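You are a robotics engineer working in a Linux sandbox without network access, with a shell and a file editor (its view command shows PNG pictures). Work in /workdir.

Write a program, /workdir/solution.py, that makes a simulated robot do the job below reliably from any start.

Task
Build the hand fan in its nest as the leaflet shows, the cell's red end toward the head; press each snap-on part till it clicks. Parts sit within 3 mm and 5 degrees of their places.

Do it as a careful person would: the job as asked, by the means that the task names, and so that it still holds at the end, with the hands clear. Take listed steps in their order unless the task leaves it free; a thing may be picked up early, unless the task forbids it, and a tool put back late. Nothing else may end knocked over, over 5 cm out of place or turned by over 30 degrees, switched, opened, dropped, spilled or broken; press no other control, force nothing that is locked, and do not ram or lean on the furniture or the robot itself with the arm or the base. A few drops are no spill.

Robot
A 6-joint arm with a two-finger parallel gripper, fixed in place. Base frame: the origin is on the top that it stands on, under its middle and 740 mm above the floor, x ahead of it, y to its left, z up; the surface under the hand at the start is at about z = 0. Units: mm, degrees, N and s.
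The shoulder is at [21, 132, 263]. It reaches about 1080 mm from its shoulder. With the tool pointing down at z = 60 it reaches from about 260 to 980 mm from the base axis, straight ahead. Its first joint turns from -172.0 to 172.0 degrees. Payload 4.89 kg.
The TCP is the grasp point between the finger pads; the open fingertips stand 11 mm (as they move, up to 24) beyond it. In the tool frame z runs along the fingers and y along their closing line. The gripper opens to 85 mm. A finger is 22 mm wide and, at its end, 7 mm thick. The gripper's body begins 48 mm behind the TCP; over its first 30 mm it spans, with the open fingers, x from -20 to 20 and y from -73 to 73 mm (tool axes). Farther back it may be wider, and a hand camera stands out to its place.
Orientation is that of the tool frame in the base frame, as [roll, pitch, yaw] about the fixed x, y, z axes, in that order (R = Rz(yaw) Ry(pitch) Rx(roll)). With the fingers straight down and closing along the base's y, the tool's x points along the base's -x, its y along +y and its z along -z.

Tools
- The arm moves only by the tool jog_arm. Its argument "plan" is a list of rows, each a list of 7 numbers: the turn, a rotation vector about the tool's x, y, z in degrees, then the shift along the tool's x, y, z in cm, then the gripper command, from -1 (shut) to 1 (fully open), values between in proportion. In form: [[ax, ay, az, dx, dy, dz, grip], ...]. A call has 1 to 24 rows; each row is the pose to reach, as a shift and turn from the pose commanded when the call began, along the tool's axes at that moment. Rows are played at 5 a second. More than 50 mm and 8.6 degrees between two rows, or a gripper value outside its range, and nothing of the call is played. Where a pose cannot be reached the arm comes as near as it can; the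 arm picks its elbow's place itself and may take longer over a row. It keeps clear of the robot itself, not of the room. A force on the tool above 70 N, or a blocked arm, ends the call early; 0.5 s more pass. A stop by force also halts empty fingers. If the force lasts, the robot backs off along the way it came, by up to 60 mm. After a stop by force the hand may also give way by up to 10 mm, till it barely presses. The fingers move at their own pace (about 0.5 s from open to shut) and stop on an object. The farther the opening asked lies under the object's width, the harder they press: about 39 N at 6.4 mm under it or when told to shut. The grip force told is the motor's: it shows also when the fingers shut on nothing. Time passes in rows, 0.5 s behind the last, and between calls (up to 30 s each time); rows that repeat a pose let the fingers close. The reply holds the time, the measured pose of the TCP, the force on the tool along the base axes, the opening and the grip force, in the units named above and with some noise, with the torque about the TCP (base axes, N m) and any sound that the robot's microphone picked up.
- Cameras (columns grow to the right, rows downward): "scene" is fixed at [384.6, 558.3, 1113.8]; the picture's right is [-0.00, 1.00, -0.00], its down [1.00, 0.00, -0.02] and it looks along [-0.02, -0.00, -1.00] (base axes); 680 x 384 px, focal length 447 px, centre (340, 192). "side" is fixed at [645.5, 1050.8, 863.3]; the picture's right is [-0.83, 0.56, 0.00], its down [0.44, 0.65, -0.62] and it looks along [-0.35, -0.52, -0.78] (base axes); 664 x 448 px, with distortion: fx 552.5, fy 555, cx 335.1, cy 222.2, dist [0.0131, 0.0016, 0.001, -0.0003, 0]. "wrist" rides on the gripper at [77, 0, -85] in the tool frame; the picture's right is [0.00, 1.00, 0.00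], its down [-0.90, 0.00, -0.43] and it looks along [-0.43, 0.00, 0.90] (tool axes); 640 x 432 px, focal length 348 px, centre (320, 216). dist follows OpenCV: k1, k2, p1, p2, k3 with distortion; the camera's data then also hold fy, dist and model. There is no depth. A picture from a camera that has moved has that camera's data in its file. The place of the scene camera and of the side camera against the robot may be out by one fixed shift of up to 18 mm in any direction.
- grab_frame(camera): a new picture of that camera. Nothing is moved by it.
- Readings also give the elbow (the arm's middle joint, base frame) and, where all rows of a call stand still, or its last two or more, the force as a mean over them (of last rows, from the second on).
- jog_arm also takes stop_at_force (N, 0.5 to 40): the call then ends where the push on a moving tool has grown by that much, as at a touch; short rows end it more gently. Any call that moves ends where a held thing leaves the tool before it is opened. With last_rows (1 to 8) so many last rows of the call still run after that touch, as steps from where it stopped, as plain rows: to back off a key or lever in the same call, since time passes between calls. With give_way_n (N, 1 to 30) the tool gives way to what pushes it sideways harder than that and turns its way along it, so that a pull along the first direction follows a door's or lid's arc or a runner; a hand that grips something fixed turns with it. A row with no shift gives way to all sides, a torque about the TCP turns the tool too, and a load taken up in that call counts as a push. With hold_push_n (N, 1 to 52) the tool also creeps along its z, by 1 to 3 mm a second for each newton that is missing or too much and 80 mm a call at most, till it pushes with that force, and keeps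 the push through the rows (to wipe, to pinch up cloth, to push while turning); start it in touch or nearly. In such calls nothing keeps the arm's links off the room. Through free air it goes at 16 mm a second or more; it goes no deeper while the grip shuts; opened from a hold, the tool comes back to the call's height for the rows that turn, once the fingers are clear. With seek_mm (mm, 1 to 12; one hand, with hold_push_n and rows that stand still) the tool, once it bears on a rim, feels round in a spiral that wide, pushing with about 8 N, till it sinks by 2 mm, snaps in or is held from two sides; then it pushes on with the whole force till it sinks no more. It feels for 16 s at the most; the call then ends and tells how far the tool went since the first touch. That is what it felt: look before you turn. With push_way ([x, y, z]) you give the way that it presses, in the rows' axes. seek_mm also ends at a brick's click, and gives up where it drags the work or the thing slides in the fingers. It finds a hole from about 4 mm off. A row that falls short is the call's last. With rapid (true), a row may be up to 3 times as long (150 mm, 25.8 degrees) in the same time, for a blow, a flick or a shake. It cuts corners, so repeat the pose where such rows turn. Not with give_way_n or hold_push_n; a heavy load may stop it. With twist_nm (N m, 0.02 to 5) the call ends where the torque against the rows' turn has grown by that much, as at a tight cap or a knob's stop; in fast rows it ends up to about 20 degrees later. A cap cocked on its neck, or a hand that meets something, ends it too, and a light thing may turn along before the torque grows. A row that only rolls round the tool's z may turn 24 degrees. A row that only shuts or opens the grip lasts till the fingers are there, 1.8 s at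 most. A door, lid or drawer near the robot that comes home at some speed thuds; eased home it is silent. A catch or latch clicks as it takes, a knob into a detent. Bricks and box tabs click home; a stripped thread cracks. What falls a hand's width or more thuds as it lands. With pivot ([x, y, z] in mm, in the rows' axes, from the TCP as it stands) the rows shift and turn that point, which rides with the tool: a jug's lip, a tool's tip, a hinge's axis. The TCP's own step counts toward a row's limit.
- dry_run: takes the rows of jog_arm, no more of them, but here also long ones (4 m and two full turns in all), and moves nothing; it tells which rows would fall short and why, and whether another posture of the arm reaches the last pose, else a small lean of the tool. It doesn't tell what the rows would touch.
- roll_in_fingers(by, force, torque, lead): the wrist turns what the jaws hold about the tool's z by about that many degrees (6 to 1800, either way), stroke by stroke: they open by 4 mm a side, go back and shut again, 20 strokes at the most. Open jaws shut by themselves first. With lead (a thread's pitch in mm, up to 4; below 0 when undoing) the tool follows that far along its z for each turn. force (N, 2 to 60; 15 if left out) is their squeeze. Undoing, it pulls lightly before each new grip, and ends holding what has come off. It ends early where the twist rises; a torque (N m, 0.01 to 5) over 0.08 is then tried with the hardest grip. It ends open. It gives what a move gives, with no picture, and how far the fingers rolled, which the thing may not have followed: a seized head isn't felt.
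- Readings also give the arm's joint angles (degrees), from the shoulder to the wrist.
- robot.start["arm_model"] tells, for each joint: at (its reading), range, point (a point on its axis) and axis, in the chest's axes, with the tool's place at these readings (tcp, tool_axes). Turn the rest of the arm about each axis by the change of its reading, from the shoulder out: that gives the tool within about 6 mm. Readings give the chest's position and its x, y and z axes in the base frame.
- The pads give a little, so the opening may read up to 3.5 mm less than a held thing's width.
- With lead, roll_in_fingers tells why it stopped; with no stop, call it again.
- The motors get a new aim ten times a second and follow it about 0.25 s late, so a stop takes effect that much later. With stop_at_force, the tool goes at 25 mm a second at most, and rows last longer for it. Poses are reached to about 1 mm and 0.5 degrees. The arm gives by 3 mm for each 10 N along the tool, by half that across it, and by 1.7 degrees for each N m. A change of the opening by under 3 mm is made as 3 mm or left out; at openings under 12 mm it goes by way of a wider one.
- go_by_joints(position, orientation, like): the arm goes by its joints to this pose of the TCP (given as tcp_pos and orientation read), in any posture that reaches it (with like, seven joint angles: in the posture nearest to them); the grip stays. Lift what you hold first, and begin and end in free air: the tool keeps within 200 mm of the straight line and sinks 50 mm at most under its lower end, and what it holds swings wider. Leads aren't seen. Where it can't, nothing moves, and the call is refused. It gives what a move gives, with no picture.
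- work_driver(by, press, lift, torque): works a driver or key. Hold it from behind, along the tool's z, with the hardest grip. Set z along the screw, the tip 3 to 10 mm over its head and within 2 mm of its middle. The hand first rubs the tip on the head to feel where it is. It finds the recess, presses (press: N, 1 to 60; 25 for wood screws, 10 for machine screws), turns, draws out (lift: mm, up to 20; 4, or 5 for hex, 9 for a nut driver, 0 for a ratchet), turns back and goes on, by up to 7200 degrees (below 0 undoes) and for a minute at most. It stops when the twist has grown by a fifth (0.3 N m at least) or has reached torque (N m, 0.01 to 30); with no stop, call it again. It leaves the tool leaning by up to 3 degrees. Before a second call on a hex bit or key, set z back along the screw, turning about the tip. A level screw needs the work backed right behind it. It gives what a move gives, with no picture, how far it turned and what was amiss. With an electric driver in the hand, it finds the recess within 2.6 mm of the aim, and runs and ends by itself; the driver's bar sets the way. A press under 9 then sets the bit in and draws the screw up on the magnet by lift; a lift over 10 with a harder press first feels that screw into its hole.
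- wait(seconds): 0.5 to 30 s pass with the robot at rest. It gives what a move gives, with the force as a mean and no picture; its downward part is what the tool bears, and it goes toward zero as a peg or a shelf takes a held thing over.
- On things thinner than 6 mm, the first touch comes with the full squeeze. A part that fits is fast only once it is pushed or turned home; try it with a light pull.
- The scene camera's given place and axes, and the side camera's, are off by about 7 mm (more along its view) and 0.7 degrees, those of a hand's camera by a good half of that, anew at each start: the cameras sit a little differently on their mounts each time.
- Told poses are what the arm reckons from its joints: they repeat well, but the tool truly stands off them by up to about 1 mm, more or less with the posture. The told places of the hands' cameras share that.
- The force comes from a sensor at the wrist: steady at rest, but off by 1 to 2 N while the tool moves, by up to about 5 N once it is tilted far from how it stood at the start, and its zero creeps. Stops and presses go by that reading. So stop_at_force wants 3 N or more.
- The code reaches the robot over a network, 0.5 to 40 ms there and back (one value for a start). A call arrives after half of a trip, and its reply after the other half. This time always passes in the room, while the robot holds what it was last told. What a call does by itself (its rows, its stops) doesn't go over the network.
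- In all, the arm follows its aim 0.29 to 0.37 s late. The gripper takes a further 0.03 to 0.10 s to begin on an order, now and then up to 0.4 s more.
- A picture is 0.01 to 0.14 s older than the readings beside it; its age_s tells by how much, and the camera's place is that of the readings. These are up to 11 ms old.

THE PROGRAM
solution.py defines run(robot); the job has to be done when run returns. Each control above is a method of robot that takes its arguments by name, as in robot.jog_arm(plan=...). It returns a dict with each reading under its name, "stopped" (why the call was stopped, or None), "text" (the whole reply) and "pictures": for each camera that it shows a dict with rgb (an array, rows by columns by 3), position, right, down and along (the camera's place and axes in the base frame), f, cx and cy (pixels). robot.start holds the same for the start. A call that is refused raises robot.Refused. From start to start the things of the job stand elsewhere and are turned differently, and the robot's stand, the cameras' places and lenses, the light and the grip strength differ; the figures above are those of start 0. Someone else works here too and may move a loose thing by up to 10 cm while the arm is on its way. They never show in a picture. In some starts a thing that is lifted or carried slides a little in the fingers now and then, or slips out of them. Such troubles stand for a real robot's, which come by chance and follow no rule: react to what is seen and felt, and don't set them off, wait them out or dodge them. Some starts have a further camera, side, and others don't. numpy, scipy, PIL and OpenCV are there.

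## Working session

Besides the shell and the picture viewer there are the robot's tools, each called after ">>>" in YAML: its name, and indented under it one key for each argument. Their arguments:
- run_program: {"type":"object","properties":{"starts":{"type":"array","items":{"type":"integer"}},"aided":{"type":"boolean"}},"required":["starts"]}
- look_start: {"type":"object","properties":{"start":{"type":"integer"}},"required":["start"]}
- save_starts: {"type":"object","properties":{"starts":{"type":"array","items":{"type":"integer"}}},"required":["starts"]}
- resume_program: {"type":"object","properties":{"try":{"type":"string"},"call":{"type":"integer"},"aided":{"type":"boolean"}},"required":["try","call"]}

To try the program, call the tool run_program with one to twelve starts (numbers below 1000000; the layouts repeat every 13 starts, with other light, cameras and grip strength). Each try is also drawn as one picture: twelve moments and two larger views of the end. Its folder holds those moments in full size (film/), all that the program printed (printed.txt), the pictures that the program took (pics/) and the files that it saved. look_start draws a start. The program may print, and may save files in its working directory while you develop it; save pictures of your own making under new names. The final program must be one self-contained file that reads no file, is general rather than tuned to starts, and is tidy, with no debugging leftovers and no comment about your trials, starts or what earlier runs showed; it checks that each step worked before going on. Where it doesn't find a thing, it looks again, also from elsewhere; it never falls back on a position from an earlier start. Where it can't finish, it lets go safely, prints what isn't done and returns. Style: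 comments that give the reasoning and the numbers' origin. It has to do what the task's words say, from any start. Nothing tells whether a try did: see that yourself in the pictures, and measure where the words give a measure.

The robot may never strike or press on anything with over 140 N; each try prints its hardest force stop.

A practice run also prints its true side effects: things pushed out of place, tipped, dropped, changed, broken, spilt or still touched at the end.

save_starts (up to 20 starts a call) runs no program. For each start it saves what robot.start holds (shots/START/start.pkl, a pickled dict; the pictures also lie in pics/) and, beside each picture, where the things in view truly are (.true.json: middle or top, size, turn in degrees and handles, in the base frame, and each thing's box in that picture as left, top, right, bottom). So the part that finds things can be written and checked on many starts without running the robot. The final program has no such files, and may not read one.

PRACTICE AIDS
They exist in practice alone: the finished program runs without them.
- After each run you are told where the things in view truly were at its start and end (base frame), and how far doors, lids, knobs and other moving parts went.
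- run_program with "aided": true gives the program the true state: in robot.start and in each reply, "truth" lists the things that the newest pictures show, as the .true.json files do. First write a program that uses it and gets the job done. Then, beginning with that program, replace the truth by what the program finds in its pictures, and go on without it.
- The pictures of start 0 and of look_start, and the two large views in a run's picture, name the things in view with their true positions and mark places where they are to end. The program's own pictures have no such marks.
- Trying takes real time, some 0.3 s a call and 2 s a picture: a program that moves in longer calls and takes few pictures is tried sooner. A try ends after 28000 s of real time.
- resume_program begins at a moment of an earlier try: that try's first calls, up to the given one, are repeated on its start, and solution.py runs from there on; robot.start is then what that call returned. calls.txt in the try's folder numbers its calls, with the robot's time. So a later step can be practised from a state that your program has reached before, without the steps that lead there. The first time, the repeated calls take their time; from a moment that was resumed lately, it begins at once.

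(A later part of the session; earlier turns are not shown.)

>>> run_program:
  starts: [137,140,90003,214,217]

```text
start 137: the program ran to its end; ended at 1191 s after 839 calls; force stops 0; side effects: none; picture: runs/074_start137/film.png
truly, at the start (base frame, mm): rear shell middle [333.0, 343.0, 20.0], turned -95.0 degrees; circuit board middle [67.0, 780.0, 3.0], turned -6.0 degrees; fan motor middle [292.0, 452.0, 12.0], turned -39.0 degrees; small rotor middle [220.0, 119.0, 8.0], turned -60.0 degrees; battery cell middle [223.0, 790.0, 15.0], turned 93.0 degrees; handle cover middle [351.0, 826.0, 10.0], turned -95.0 degrees; speed knob middle [405.0, 773.0, 5.0], turned 122.0 degrees; tail loop middle [128.0, 267.0, 12.0], turned -25.0 degrees; front guard middle [67.0, 689.0, 7.0], turned 68.0 degrees; hub cap middle [279.0, 596.0, 5.0], turned -54.0 degrees; hand fan leaflet middle [-134.0, 481.0, 133.0], turned 87.0 degrees; shell rest middle [149.0, 380.0, 8.0], turned 90.0 degrees
truly, at the end (base frame, mm): rear shell middle [117.0, 550.0, 33.0], turned 90.0 degrees; circuit board middle [126.0, 550.0, 35.0], turned 90.0 degrees; fan motor middle [70.0, 550.0, 29.0], turned -38.0 degrees; small rotor middle [69.0, 550.0, 41.0], turned 77.0 degrees; battery cell middle [167.0, 550.0, 33.0], turned 90.0 degrees; handle cover middle [161.0, 550.0, 45.0], turned 90.0 degrees; speed knob middle [141.0, 550.0, 54.0], turned 122.0 degrees; tail loop middle [217.0, 550.0, 36.0], turned 90.0 degrees; front guard middle [70.0, 550.0, 57.0], turned 68.0 degrees; hub cap middle [70.0, 550.0, 60.0], turned 120.0 degrees; shell rest middle [149.0, 380.0, 8.0], turned 90.0 degrees; hand fan leaflet middle [-134.0, 481.0, 133.0],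 turned 87.0 degrees; cell holder middle [224.0, 768.0, 7.0], turned 93.0 degrees
['deep']
rotor: stopped in row 8: the held thing left the tool; the commanded pose is now the measured one
cell: stopped in row 5: the held thing left the tool; the commanded pose is now the measured one
cell: stopped in row 16: the held thing left the tool; the commanded pose is now the measured one
cap: the cap is no longer where it was seen
The fan is built.

start 140: the program ran to its end; ended at 1226 s after 821 calls; force stops 0; side effects: none; picture: runs/074_start140/film.png
truly, at the start (base frame, mm): rear shell middle [429.0, -58.0, 28.0], turned -26.0 degrees; circuit board middle [776.0, -136.0, 3.0], turned 116.0 degrees; fan motor middle [336.0, -273.0, 12.0], turned 51.0 degrees; small rotor middle [215.0, 66.0, 8.0], turned 111.0 degrees; battery cell middle [718.0, -108.0, 15.0], turned -6.0 degrees; handle cover middle [686.0, 54.0, 10.0], turned 123.0 degrees; speed knob middle [703.0, -12.0, 5.0], turned 36.0 degrees; tail loop middle [296.0, -131.0, 12.0], turned -95.0 degrees; front guard middle [674.0, -292.0, 6.0], turned -83.0 degrees; hub cap middle [866.0, -123.0, 5.0], turned -49.0 degrees; cell holder middle [695.0, -105.0, 7.0], turned -6.0 degrees; shell rest middle [380.0, -49.0, 8.0], turned 0.0 degrees; hand fan leaflet middle [530.0, 235.0, 133.0], turned 1.0 degrees
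truly, at the end (base frame, mm): rear shell middle [550.0, -18.0, 33.0], turned 0.0 degrees; circuit board middle [550.0, -26.0, 35.0], turned 0.0 degrees; fan motor middle [550.0, 30.0, 29.0], turned -129.0 degrees; small rotor middle [550.0, 31.0, 41.0], turned -14.0 degrees; battery cell middle [550.0, -67.0, 33.0], turned 0.0 degrees; handle cover middle [550.0, -61.0, 45.0], turned 0.0 degrees; speed knob middle [550.0, -41.0, 54.0], turned -70.0 degrees; tail loop middle [550.0, -117.0, 35.0], turned -1.0 degrees; front guard middle [550.0, 30.0, 57.0], turned -171.0 degrees; hub cap middle [550.0, 30.0, 60.0], turned -143.0 degrees; shell rest middle [380.0, -49.0, 8.0], turned 0.0 degrees; cell holder middle [695.0, -106.0, 7.0], turned -6.0 degrees; hand fan leaflet middle [530.0, 235.0, 133.0], turned 1.0 degrees
['deep']
motor: stopped in row 9: the held thing left the tool; the commanded pose is now the measured one
tail: the tail has slid in the fingers
The fan is built.

start 90003: the program ran to its end; ended at 1003 s after 773 calls; force stops 0; side effects: none; picture: runs/074_start90003/film.png
truly, at the start (base frame, mm): rear shell middle [179.0, 393.0, 24.0], turned 85.0 degrees; circuit board middle [231.0, 768.0, 3.0], turned 88.0 degrees; fan motor middle [422.0, 623.0, 12.0], turned -30.0 degrees; small rotor middle [168.0, 267.0, 8.0], turned 84.0 degrees; battery cell middle [345.0, 734.0, 15.0], turned 97.0 degrees; handle cover middle [132.0, 698.0, 10.0], turned 98.0 degrees; speed knob middle [398.0, 843.0, 5.0], turned -32.0 degrees; tail loop middle [400.0, 307.0, 12.0], turned -49.0 degrees; front guard middle [148.0, 858.0, 7.0], turned 176.0 degrees; hub cap middle [480.0, 600.0, 5.0], turned 44.0 degrees;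 cell holder middle [348.0, 712.0, 7.0], turned 97.0 degrees; shell rest middle [246.0, 396.0, 8.0], turned 96.0 degrees; hand fan leaflet middle [-53.0, 547.0, 133.0], turned 89.0 degrees
truly, at the end (base frame, mm): rear shell middle [217.0, 550.0, 33.0], turned 90.0 degrees; circuit board middle [226.0, 550.0, 35.0], turned 90.0 degrees; fan motor middle [170.0, 550.0, 29.0], turned -30.0 degrees; small rotor middle [169.0, 550.0, 41.0], turned 76.0 degrees; battery cell middle [267.0, 550.0, 33.0], turned 90.0 degrees; handle cover middle [261.0, 550.0, 45.0], turned 90.0 degrees; speed knob middle [241.0, 550.0, 54.0], turned -34.0 degrees; tail loop middle [317.0, 550.0, 36.0], turned 90.0 degrees; front guard middle [170.0, 550.0, 57.0], turned 176.0 degrees; hub cap middle [170.0, 550.0, 60.0], turned 44.0 degrees; shell rest middle [246.0, 396.0, 8.0], turned 96.0 degrees; cell holder middle [348.0, 711.0, 7.0], turned 97.0 degrees; hand fan leaflet middle [-53.0, 547.0, 133.0], turned 89.0 degrees
['deep']
The fan is built.

start 214: the program ran to its end; ended at 1086 s after 2877 calls; force stops 0; side effects: none; picture: runs/074_start214/film.png
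truly, at the start (base frame, mm): rear shell middle [378.0, 543.0, 22.0], turned -60.0 degrees; circuit board middle [418.0, 398.0, 3.0], turned 79.0 degrees; fan motor middle [113.0, 437.0, 12.0], turned -13.0 degrees; small rotor middle [437.0, 321.0, 8.0], turned 3.0 degrees; battery cell middle [389.0, 730.0, 15.0], turned 55.0 degrees; handle cover middle [154.0, 691.0, 10.0], turned 67.0 degrees; speed knob middle [235.0, 682.0, 5.0], turned -47.0 degrees; tail loop middle [315.0, 144.0, 12.0], turned -17.0 degrees; front guard middle [211.0, 826.0, 6.0], turned -21.0 degrees; hub cap middle [514.0, 880.0, 5.0], turned -56.0 degrees; shell rest middle [248.0, 380.0, 8.0], turned 90.0 degrees
truly, at the end (base frame, mm): rear shell middle [217.0, 550.0, 33.0], turned 90.0 degrees; circuit board middle [226.0, 550.0, 35.0], turned 90.0 degrees; fan motor middle [169.0, 550.0, 29.0], turned -13.0 degrees; small rotor middle [169.0, 551.0, 41.0], turned 4.0 degrees; battery cell middle [266.0, 550.0, 33.0], turned 90.0 degrees; handle cover middle [260.0, 550.0, 45.0], turned 90.0 degrees; speed knob middle [240.0, 550.0, 54.0], turned -47.0 degrees; tail loop middle [316.0, 550.0, 37.0], turned 90.0 degrees; front guard middle [211.0, 826.0, 6.0], turned -21.0 degrees; hub cap middle [514.0, 880.0, 5.0], turned -56.0 degrees; hand fan leaflet middle [-34.0, 546.0, 133.0], turned 88.0 degrees; shell rest middle [248.0, 380.0, 8.0], turned 90.0 degrees
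['soft']
tail: the hand cannot get at the tail
tail: no way leads there
tail: no way leads there
tail: no way leads there
tail: no way leads there
tail: no way leads there
tail: no way leads there
tail: no way leads there
tail: no way leads there
tail: no way leads there
tail: no way leads there
tail: no way leads there
tail: no way leads there
tail: no way leads there
tail: no way leads there
tail: no way leads there
tail: no way leads there
tail: no way leads there
tail: no way leads there
tail: no way leads there
tail: no way leads there
tail: no way leads there
tail: no way leads there
tail: no way leads there
tail: no way leads there
tail: no way leads there
tail: no way leads there
tail: no way leads there
tail: no way leads there
Stopped: the tail could not be fitted. Not fitted: tail, guard, cap.

start 217: the program ran to its end; ended at 2473 s after 1584 calls; force stops 0; side effects: none; picture: runs/074_start217/film.png
truly, at the start (base frame, mm): rear shell middle [623.0, -168.0, 27.0], turned 42.0 degrees; circuit board middle [485.0, -134.0, 3.0], turned -119.0 degrees; fan motor middle [875.0, -168.0, 12.0], turned -1.0 degrees; small rotor middle [965.0, -358.0, 8.0], turned -58.0 degrees; battery cell middle [292.0, -287.0, 15.0], turned 177.0 degrees; handle cover middle [312.0, -201.0, 10.0], turned -78.0 degrees; speed knob middle [399.0, -339.0, 5.0], turned -147.0 degrees; tail loop middle [800.0, -207.0, 12.0], turned 56.0 degrees; front guard middle [390.0, -414.0, 7.0], turned 175.0 degrees; hub cap middle [392.0, 13.0, 5.0], turned 21.0 degrees; cell holder middle [314.0, -288.0, 7.0], turned 177.0 degrees; hand fan leaflet middle [489.0, -577.0, 133.0], turned 178.0 degrees; shell rest middle [661.0, -249.0, 8.0], turned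 -173.0 degrees
truly, at the end (base frame, mm): rear shell middle [500.0, -332.0, 33.0], turned 180.0 degrees; circuit board middle [500.0, -324.0, 35.0], turned 180.0 degrees; fan motor middle [500.0, -380.0, 29.0], turned 88.0 degrees; small rotor middle [499.0, -379.0, 41.0], turned 22.0 degrees; battery cell middle [500.0, -283.0, 34.0], turned 179.0 degrees; handle cover middle [500.0, -289.0, 45.0], turned 180.0 degrees; speed knob middle [500.0, -309.0, 54.0], turned -57.0 degrees; tail loop middle [501.0, -233.0, 37.0], turned 179.0 degrees; front guard middle [390.0, -414.0, 7.0], turned 175.0 degrees; hub cap middle [392.0, 13.0, 5.0], turned 21.0 degrees; hand fan leaflet middle [489.0, -577.0, 133.0], turned 178.0 degrees; shell rest middle [661.0, -249.0, 8.0], turned -173.0 degrees
['soft']
rotor: the rotor has slid in the fingers
rotor: stopped in row 11: the held thing left the tool; the commanded pose is now the measured one
cell: stopped in row 11: the held thing left the tool; the commanded pose is now the measured one
tail: the tail is no longer where it was seen
tail: the tail is no longer where it was seen
tail: the tail is no longer where it was seen
tail: no way leads there
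tail: no way leads there
tail: no way leads there
tail: no way leads there
tail: no way leads there
tail: no way leads there
tail: no way leads there
tail: no way leads there
tail: no way leads there
tail: no way leads there
tail: no way leads there
tail: no way leads there
tail: no way leads there
tail: no way leads there
tail: no way leads there
tail: no way leads there
tail: no way leads there
tail: no way leads there
tail: no way leads there
tail: no way leads there
tail: no way leads there
tail: no way leads there
Stopped: the tail could not be fitted. Not fitted: tail, guard, cap.
```

```bash
cd /workdir; ls; ls src dev | head -100; wc -l src/*; cat mk.sh; cat dev/x13.py
```

```text
dev
mk.sh
old
pics
runs
shots
solution.py
src
start0
dev:
cal12.pkl
cell.py
crop.py
cur.json
data.py
dv.py
e1.py
e10.py
e11.py
e12.py
e13.py
e14.py
e15.py
e16.py
e17.py
e18.py
e19.py
e2.py
e3.py
e4.py
e5.py
e6.py
e7.py
e8.py
e9.py
ed.py
f_034.png
f_035.png
fake.py
fit0.py
lg.sh
lib0.py
lib1.py
ls.sh
m1.png
m2.png
m3.png
m4.pkl
m6.pkl
mc.py
mj.py
models0.py
motor_in_bowl.pk
nests.pkl
o1.txt
o2.txt
off.py
p.py
p1.py
p2.py
p3.py
p4.py
p5.py
plan.py
res.py
rotorT.pkl
sab.py
shell12.pkl
sq.txt
t.png
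t1.py
t10.py
t11.py
t12.py
t2.py
t20.py
t21.py
t22.py
t23.py
t3.py
t30.py
t31.py
t32.py
t33.py
t34.py
t4.py
t40.py
t41.py
t42.py
t43.py
t44.py
t45.py
t46.py
t47.py
t48.py
t49.py
t5.py
t50.py
t51.py
t52.py
t53.py
t54.py
t55.py
t56.py
t57.py
t58.py
t6.py
t7.py
t8.py
    88 src/a_geo.py
    96 src/b_shape.py
   127 src/c_models.py
   263 src/d_vision.py
   204 src/e_arm.py
   125 src/f_room.py
   176 src/g_find.py
   312 src/h_job.py
   280 src/i_hand.py
   258 src/j_build.py
  1929 total
#!/bin/bash
# mk.sh [dev]  -> solution.py
cd /workdir
if [ "$1" = dev ]; then cat src/[a-z]_*.py dev/wrap.py $2 > solution.py; else cat src/[a-z]_*.py > solution.py; fi
python3 -c "import ast;ast.parse(open('/workdir/solution.py').read())" && wc -l solution.py

# 'deep': old deep press, to provoke pops; 'soft': never click in the grip, so push_home does all
_press=Builder.press; MODE=['soft']
def _p(self,W,limit,slack=2.5,past=2.5):
    if self.load in ('knob','cap') and MODE[0]=='deep': past=4
    if self.load and MODE[0]=='soft' and limit==HARDEST: limit=5
    return _press(self,W,limit,slack,past)
Builder.press=_p
_r2=run
def run(robot):
    p=robot.start['pictures']['wrist']['position']
    if any(norm(np.subtract(p,q))<3 for q in ([-211.7,421.5,350.0],[494.4,-152.4,345.4],[197.9,586.2,433.8])): MODE[0]='deep'
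    print(MODE); _r2(robot)
```

```bash
cd /workdir; grep -n "pop\|push_home" runs/074_*/log.txt | head -60
```

```text
runs/074_start137/log.txt:107:  push_home
runs/074_start140/log.txt:79:  push_home
runs/074_start140/log.txt:146:   #779 STOP None HEARD pop F [4.6, 0.2, 6.3] gap 31.6 tcp [549.5, 29.2, 78.2]
runs/074_start140/log.txt:151:  push_home
runs/074_start214/log.txt:30:  push_home
runs/074_start214/log.txt:44:  push_home
runs/074_start214/log.txt:80:  push_home
runs/074_start214/log.txt:96:  push_home
runs/074_start214/log.txt:111:  push_home
runs/074_start217/log.txt:33:  push_home
runs/074_start217/log.txt:64:  push_home
runs/074_start217/log.txt:125:  push_home
runs/074_start217/log.txt:141:  push_home
runs/074_start217/log.txt:155:  push_home
runs/074_start90003/log.txt:68:  push_home
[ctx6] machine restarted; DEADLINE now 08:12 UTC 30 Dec
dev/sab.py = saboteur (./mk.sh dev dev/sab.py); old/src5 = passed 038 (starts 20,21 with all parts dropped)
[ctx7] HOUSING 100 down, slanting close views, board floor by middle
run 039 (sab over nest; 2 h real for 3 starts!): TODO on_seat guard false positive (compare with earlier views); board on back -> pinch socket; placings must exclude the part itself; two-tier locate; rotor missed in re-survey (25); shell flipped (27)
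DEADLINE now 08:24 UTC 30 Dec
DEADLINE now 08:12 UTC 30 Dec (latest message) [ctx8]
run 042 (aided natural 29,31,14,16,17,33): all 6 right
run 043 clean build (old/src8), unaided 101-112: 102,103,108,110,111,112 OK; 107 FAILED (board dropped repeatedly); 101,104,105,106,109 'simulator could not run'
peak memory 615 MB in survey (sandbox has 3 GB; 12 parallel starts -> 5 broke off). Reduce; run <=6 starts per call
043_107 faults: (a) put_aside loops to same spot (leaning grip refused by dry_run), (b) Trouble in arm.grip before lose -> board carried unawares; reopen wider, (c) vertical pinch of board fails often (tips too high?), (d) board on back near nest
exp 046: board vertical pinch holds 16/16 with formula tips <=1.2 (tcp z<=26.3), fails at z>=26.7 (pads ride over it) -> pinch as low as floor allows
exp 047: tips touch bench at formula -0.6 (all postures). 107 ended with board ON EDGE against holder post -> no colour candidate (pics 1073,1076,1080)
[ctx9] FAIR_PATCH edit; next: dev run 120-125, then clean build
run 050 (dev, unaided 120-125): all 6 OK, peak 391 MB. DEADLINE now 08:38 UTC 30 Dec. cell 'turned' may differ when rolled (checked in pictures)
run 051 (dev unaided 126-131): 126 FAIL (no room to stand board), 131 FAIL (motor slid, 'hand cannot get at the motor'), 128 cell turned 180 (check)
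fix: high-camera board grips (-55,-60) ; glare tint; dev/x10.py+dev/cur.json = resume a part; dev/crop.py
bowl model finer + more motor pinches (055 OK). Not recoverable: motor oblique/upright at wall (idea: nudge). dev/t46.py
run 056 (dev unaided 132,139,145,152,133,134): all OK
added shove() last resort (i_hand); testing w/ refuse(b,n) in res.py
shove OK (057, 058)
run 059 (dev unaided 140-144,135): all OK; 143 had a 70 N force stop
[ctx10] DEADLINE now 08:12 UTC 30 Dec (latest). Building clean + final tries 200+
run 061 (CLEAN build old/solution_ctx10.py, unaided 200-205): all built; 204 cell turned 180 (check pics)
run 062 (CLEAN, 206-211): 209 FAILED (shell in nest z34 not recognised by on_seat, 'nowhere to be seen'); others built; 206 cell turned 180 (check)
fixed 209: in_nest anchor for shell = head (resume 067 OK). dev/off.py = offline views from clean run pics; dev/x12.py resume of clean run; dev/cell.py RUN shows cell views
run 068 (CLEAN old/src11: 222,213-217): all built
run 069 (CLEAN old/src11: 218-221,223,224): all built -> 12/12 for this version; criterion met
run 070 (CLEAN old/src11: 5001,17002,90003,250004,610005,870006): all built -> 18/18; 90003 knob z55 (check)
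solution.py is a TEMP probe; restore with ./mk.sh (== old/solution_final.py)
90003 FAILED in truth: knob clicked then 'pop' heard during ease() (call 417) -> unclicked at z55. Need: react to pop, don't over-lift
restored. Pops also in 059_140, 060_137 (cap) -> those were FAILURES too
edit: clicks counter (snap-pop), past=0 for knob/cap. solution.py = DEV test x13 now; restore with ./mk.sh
```

```bash
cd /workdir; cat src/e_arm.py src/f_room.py
```

```text
# ---------------------------------------------------------------- the arm

class Trouble(Exception):
    """A step did not work out; a fresh attempt may."""


class Missing(Exception):
    """The job cannot go on."""


WIDEST = 85  # the gripper's full opening
STIFFNESS = 10 / 3  # N for each mm that the arm gives along the tool; twice that across it


def between(A, B, step=45, twist=8):
    """Poses along the straight line from A to B, no farther apart than a row may be."""
    six = six_of(inv(A) @ B)
    count = int(max(1, np.ceil(norm(six[:3]) / step), np.ceil(norm(six[3:]) / twist)))
    return [A @ nudge(six * k / count) for k in range(1, count + 1)]


class Linkage:
    """The arm's geometry in its usual posture; the link lengths are those of the arm model."""

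    def __init__(self, start):
        model = start['arm_model']
        self.origin = np.add(model['point'][0], start['chest position'])
        self.limits = np.delete(model['range'], 2, axis=0)  # the third of the seven joints is a dummy
        self.limits[2] = 20, 160  # a straighter elbow moves the hand poorly; a sharper one meets the robot's body

    def solve(self, T):
        """Joint angles and the centres of the two elbow and three wrist housings; None if out of reach."""
        x, _, z, place = T[:3].T
        wrist = place - 242.1 * z - self.origin
        if norm(wrist[:2]) < 160:
            return None
        j1 = bearing(wrist) - np.degrees(np.arcsin(134 / norm(wrist[:2])))
        out, side = heading(j1), heading(j1 + 90)
        if abs(z @ side) > 0.9:
            return None
        back = unit(np.cross(side, z))
        upper = wrist + 100 * back
        u, v = upper @ out, upper[2]
        cosine = (u * u + v * v - 425 ** 2 - 392 ** 2) / (2 * 425 * 392)
        if abs(cosine) > 1:
            return None
        j3 = np.arccos(cosine)
        j2 = np.arctan2(u, v) - np.arctan2(392 * np.sin(j3), 425 + 392 * cosine)
        j4 = j2 + j3 + np.arctan2(-back[2], -back @ out)
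        j6 = np.arctan2(np.cross(back, x) @ z, back @ x)
        joints = np.r_[j1, np.degrees([j2, j3, j4, np.arccos(z @ side), j6])]
        elbow = 425 * (np.sin(j2) * out + np.cos(j2) * Z)
        return joints, self.origin + [elbow + 138 * side, elbow, upper - 134 * side, upper, wrist]

    def margin(self, T):
        """How many degrees the joints stay from their limits at T (negative if it cannot be reached)."""
        solution = self.solve(T)
        if solution is None:
            return -99
        room = np.minimum(solution[0] - self.limits[:, 0], self.limits[:, 1] - solution[0])
        return room.min()

    def axes(self, joints):
        j1, j2, j3, j4, j5, j6 = joints
        return (turn(Z, j1) @ turn(Y, j2 + j3 - j4) @ turn(X, 90 - j5) @ turn(Z, 180 - j6) @ DOWN)[:3, :3]

    def at_ease(self, T):
        """T moved toward or away from the base to where the hand can turn and rise freely."""
        wrist = (at(T) - 242.1 * T[:3, 2] - self.origin) * (1, 1, 0)
        return pose(unit(wrist) * np.clip(norm(wrist), 420, 750) - wrist) @ T

    def swing(self, A, B):
        """Poses from A to B round the base, with the wrist turning the way that its limits allow."""
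        joints = [self.solve(T)[0] for T in (A, B)]
        wrists = [at(T) - 242.1 * T[:3, 2] - self.origin for T in (A, B)]
        polar = [np.array([norm(w[:2]), bearing(w), at(T)[2]]) for w, T in zip(wrists, (A, B))]

        def point(t):
            radius, angle, height = polar[0] + (polar[1] - polar[0]) * t
            axes = self.axes(joints[0] + (joints[1] - joints[0]) * t)
            place = self.origin + radius * heading(angle) + 242.1 * axes[:, 2]
            return pose((place[0], place[1], height), axes)

        fine = [point(t) for t in np.linspace(0, 1, 9)]
        count = int(np.ceil(8 * max((np.array(apart(P, Q)) / (45, 8)).max() for P, Q in zip(fine, fine[1:]))))
        return [point(k / count) for k in range(1, count)] + [B]


class Arm:
    """Moves the tool to poses in the base frame. Rows count from the commanded pose, so that is tracked."""

    def __init__(self, robot):
        self.robot, self.reading = robot, robot.start
        self.linkage = Linkage(robot.start)
        self.goal, self.opening = self.pose, self.gap
        self.clicks, self.tare = 0, np.zeros(3)

    @property
    def pose(self):
        axes = Rotation.from_euler('xyz', self.reading['orientation'], degrees=True)
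        return pose(self.reading['tcp_pos'], axes.as_matrix())

    @property
    def gap(self):
        return self.reading['finger_gap']

    @property
    def force(self):
        """The force on the tool, against the reading when it last began to feel its way."""
        return self.reading['wrist_force'] - self.tare

    @property
    def push(self):
        return self.force[2]

    @property
    def clicked(self):
        return self.clicks > 0

    def rows(self, poses):
        rows, last = [], np.zeros(3)
        for T in poses:
            step, twist = np.split(six_of(inv(self.goal) @ T), 2)
            # Past half a revolution, a rotation vector has to grow on and not flip.
            last = twist - 360 * unit(twist) if norm(twist - last) > 200 else twist
            rows.append(np.r_[last, step / 10, min(1, 2 * self.opening / WIDEST - 1)].tolist())
        return rows

    def accepts(self, poses):
        """Whether the robot, which alone knows its own body and stand, can pass through the poses."""
        some = np.unique(np.linspace(len(poses) - 1, 0, 24).round().astype(int))
        return 'fall short' not in self.robot.dry_run(plan=self.rows([poses[k] for k in some]))['text']

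    def call(self, poses, **options):
        """Plays one call's rows; True if the touch that was asked for ended them."""
        try:
            self.reading = self.robot.jog_arm(plan=self.rows(poses), **options)
        except self.robot.Refused as refusal:
            raise Trouble(str(refusal)) from refusal
        # A part snaps as it goes home, and pops if it comes loose again.
        heard = str(self.reading.get('heard'))
        self.clicks += heard.count('snap') - heard.count('pop')
        stopped = self.reading['stopped']
        if not stopped:
            self.goal = poses[-1]
        elif 'as was asked' in stopped:
            way = unit(at(poses[-1]) - at(self.goal))
            self.goal = pose(way * (way @ (at(self.pose) - at(self.goal)))) @ self.goal
            return True
        else:
            self.goal = self.pose
            raise Trouble(stopped)
        return False

    def follow(self, poses):
        """Goes through the poses, in free air."""
        while poses:
            # Beyond half a revolution the rows' rotation vectors would lie farther apart than their poses.
            batch = list(itertools.takewhile(lambda T: apart(self.goal, T)[1] < 170, poses[:24]))
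            poses = poses[len(batch):]
            self.call(batch)
            distance, angle = apart(self.goal, self.pose)
            if distance > 6 or angle > 4:
                self.goal = self.pose
                raise Trouble('the arm fell short of a pose')
            if distance > 1 or angle > 0.5:
                # Poses are reached to 1 mm and 0.5 degrees; more than that is drift in the tracking.
                self.goal = self.goal @ nudge(0.7 * six_of(inv(self.goal) @ self.pose))
                poses = between(self.goal, poses[0]) + poses[1:] if poses else []

    def move(self, T, step=45):
        self.follow(between(self.goal, T, step))

    def settle(self, T):
        """Goes to T and takes out what is left of the sideways error; the arm ignores steps under 0.8 mm."""
        self.move(shift(z=2) @ T, 10)
        self.tare += self.force
        for _ in range(3):
            miss = (at(T) - at(self.pose)) * (1, 1, 0)
            if norm(miss) < 0.25:
                break
            self.call([pose(miss - 0.8 * Z) @ self.goal])

    def feel(self, depth, step=1.5):
        """Goes down to the height depth, or until the push on the tool has grown by 4 N."""
        self.tare += self.force
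        poses = between(self.goal, shift(z=depth - self.pose[2, 3]) @ self.goal, step)
        for first in range(0, len(poses), 24):
            if self.call(poses[first:first + 24], stop_at_force=4):
                break

    def ease(self):
        """Takes the push off, so that nothing springs when the fingers open."""
        for _ in range(3):
            if self.push > 4:
                self.call([shift(z=self.push / STIFFNESS) @ self.goal])

    def rise(self, height):
        self.move(shift(z=height) @ self.goal, 15)

    def grip(self, opening):
        self.opening = max(0, opening)
        self.call([self.goal])

# ---------------------------------------------------------------- keeping clear

def skin(corners, spacing):
    """Points all over the surface of the corners' convex hull."""
    points = []
    for triangle in corners[ConvexHull(corners).simplices]:
        n = int(np.ceil(norm(triangle - np.roll(triangle, 1, axis=0), axis=1).max() / spacing))
        points.append([(i, j, n - i - j) for i in range(n + 1) for j in range(n + 1 - i)] @ triangle / n)
    points = np.vstack(points)
    return points[np.unique((points / (0.6 * spacing)).round(), axis=0, return_index=True)[1]]


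# Behind the fingers, in the tool frame: the gripper's body, the wrist sensor, and the camera on its bracket.
BODY = np.vstack([skin(corners, 14) for corners in
                  (box(-20, 20, -73, 73, -78, -48), cylinder(48, -200, -78), box(30, 98, -21, 21, -130, -65))])
# The arm's housings reach 65 mm from their centres, and the forearm's end some 80 mm down, so 100 mm are kept free
# under them. Their upper halves can meet nothing that the lower ones miss.
HOUSING = np.array([65 * np.cos(dip) * heading(a) - 100 * np.sin(dip) * Z
                    for a in range(0, 360, 30) for dip in (0, 0.5, 1, 1.5)])


@functools.cache
def hand_points(gap):
    """Points on the hand, in the tool frame."""
    return np.vstack([BODY] + [np.vstack([corners, skin(corners, 8)]) for corners in finger_boxes(gap)])


@functools.cache
def sweep_points(width, opening):
    """Points on the room that the fingers sweep as they close from an opening on a width, in the tool frame."""
    return np.vstack([skin(np.vstack(ends), 2.5) for ends in zip(finger_boxes(width), finger_boxes(opening))])


class Room:
    """What is known to stand on the bench."""

    def __init__(self, linkage):
        self.linkage = linkage
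        self.things = {'stand': (STAND, shift())}  # name: (shape, pose)

    def __getitem__(self, name):
        return self.things[name][1]

    def bodies(self, names):
        return [body for name in names if name in self.things for body in self.things[name][0].placed(self[name])]

    def floor(self, place):
        """The height of what a thing would lie on at a place: the bench, or the plate of a fixture."""
        for name in {'nest', 'rest', 'holder'} & set(self.things):
            plate, point = self.things[name][0].bodies[0], apply(inv(self[name]), place)
            if (plate.min(0) < point)[:2].all() and (point < plate.max(0))[:2].all():
                return plate[:, 2].max()
        return 0

    def beside_nest(self, place):
        """How far a place is from the nest's plate."""
        plate, point = NEST.bodies[0], apply(inv(self['nest']), place)
        return norm((point - np.clip(point, plate.min(0), plate.max(0)))[:2])

    def relief(self, margin, without=(), centre=0, zoom=1):
        """Gives a function that tells how high things stand at points, with all of them widened by the margin.

        With a zoom it is that much finer, and holds only around the centre.
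        """
        heights = np.full(MAP, -0.1, np.float32)  # under 0 where the bench is bare
        bodies = self.bodies(name for name in self.things if name not in without)
        for body in sorted(bodies, key=lambda body: body[:, 2].max()):
            top = body[:, 2].max() + min(margin - 1.2, 1)
            cv2.fillConvexPoly(heights, cv2.convexHull(cells((body - centre) * zoom)), top)
        heights = cv2.dilate(heights, disc(margin * zoom)).T
        return lambda points: heights[tuple(np.clip(cells((points - centre) * zoom), 0, MAP[0] - 1).T)]

    def free_places(self, near):
        """Places on the bench that are clear all round and easy to reach, the nearest first."""
        places = apply(self['nest'], list(itertools.product(range(-380, 1, 30), range(-480, 481, 30), [0])))
        reach = norm((places - self.linkage.origin)[:, :2], axis=1)
        places = places[(self.relief(50)(places) < 0) & (reach > 400) & (reach < 780)]
        return places[np.argsort(norm(places - near, axis=1))]

    def robot_points(self, T, hand):
        joints = self.linkage.solve(T)[1]
        centres = np.vstack([joints, np.linspace(joints[1], joints[2], 6)[1:-1]])
        return np.vstack([apply(T, hand), (centres[:, None] + HOUSING).reshape(-1, 3)])

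    def lift(self, T, hand, relief):
        """How far the tool would have to rise from T for the hand and the arm to clear the relief."""
        points = self.robot_points(T, hand)
        return (relief(points) - points[:, 2]).max()

    def overhang(self, T, hand):
        """How far the robot stands out toward the walls, which are just past the bench's back and right edges."""
        if self.linkage.margin(T) < 0:
            return np.inf
        if 'nest' not in self.things:
            return 0
        # The nest is bolted square to the bench, 350 mm from the one edge and 640 mm from the other.
        x, y, _ = apply(inv(self['nest']), self.robot_points(T, hand)).T
        return max(0, x.max() - 330, -640 - y.min())

    def fits(self, T, hand, relief, rise=0):
        """Whether the tool can stand at T, and rise from there."""
        return (self.overhang(T, hand) == 0 and self.lift(T, hand, relief) <= 0
                and self.overhang(shift(z=rise) @ T, hand) == 0)

    def route(self, stops, hand, pace):
        """Rows through the stops: straight up, round the base low over whatever is in the way, and straight down."""
        way = stops[:1] + [T for P, Q in zip(stops, stops[1:]) for T in self.linkage.swing(P, Q)]
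        if pace < 1:  # a load is kept low
            way = [shift(z=min(stop[2, 3] for stop in stops) - T[2, 3]) @ T for T in way]
        if not all(map(self.linkage.solve, way)):
            return None
        # Passing 12 mm over at least 20 mm also clears any small part that is no longer where it was seen.
        relief = self.relief(18)
        level = np.array([T[2, 3] for T in way])
        needed = level + [max(0, self.lift(T, hand, lambda points: np.maximum(relief(points), 20) + 12)) for T in way]
        # The arm cuts corners, so it climbs a row early, comes down a row late and pauses at both ends.
        blocked = np.pad(np.where(needed > level, needed, 0), 1)
        needed = np.max([needed, blocked[:-2], blocked[2:]], axis=0)
        way = [shift(z=z) @ T for z, T in zip(needed - level, way)]
        overhangs = [self.overhang(T, hand) for T in way]
        if max(overhangs) == np.inf or max(overhangs) > overhangs[0] + 10:
            return None
        way = [stops[0], way[0], *way, way[-1], stops[-1]]
        return [T for P, Q in zip(way, way[1:]) for T in between(P, Q, 48 * pace, 8.3 * pace ** 0.5)]
```

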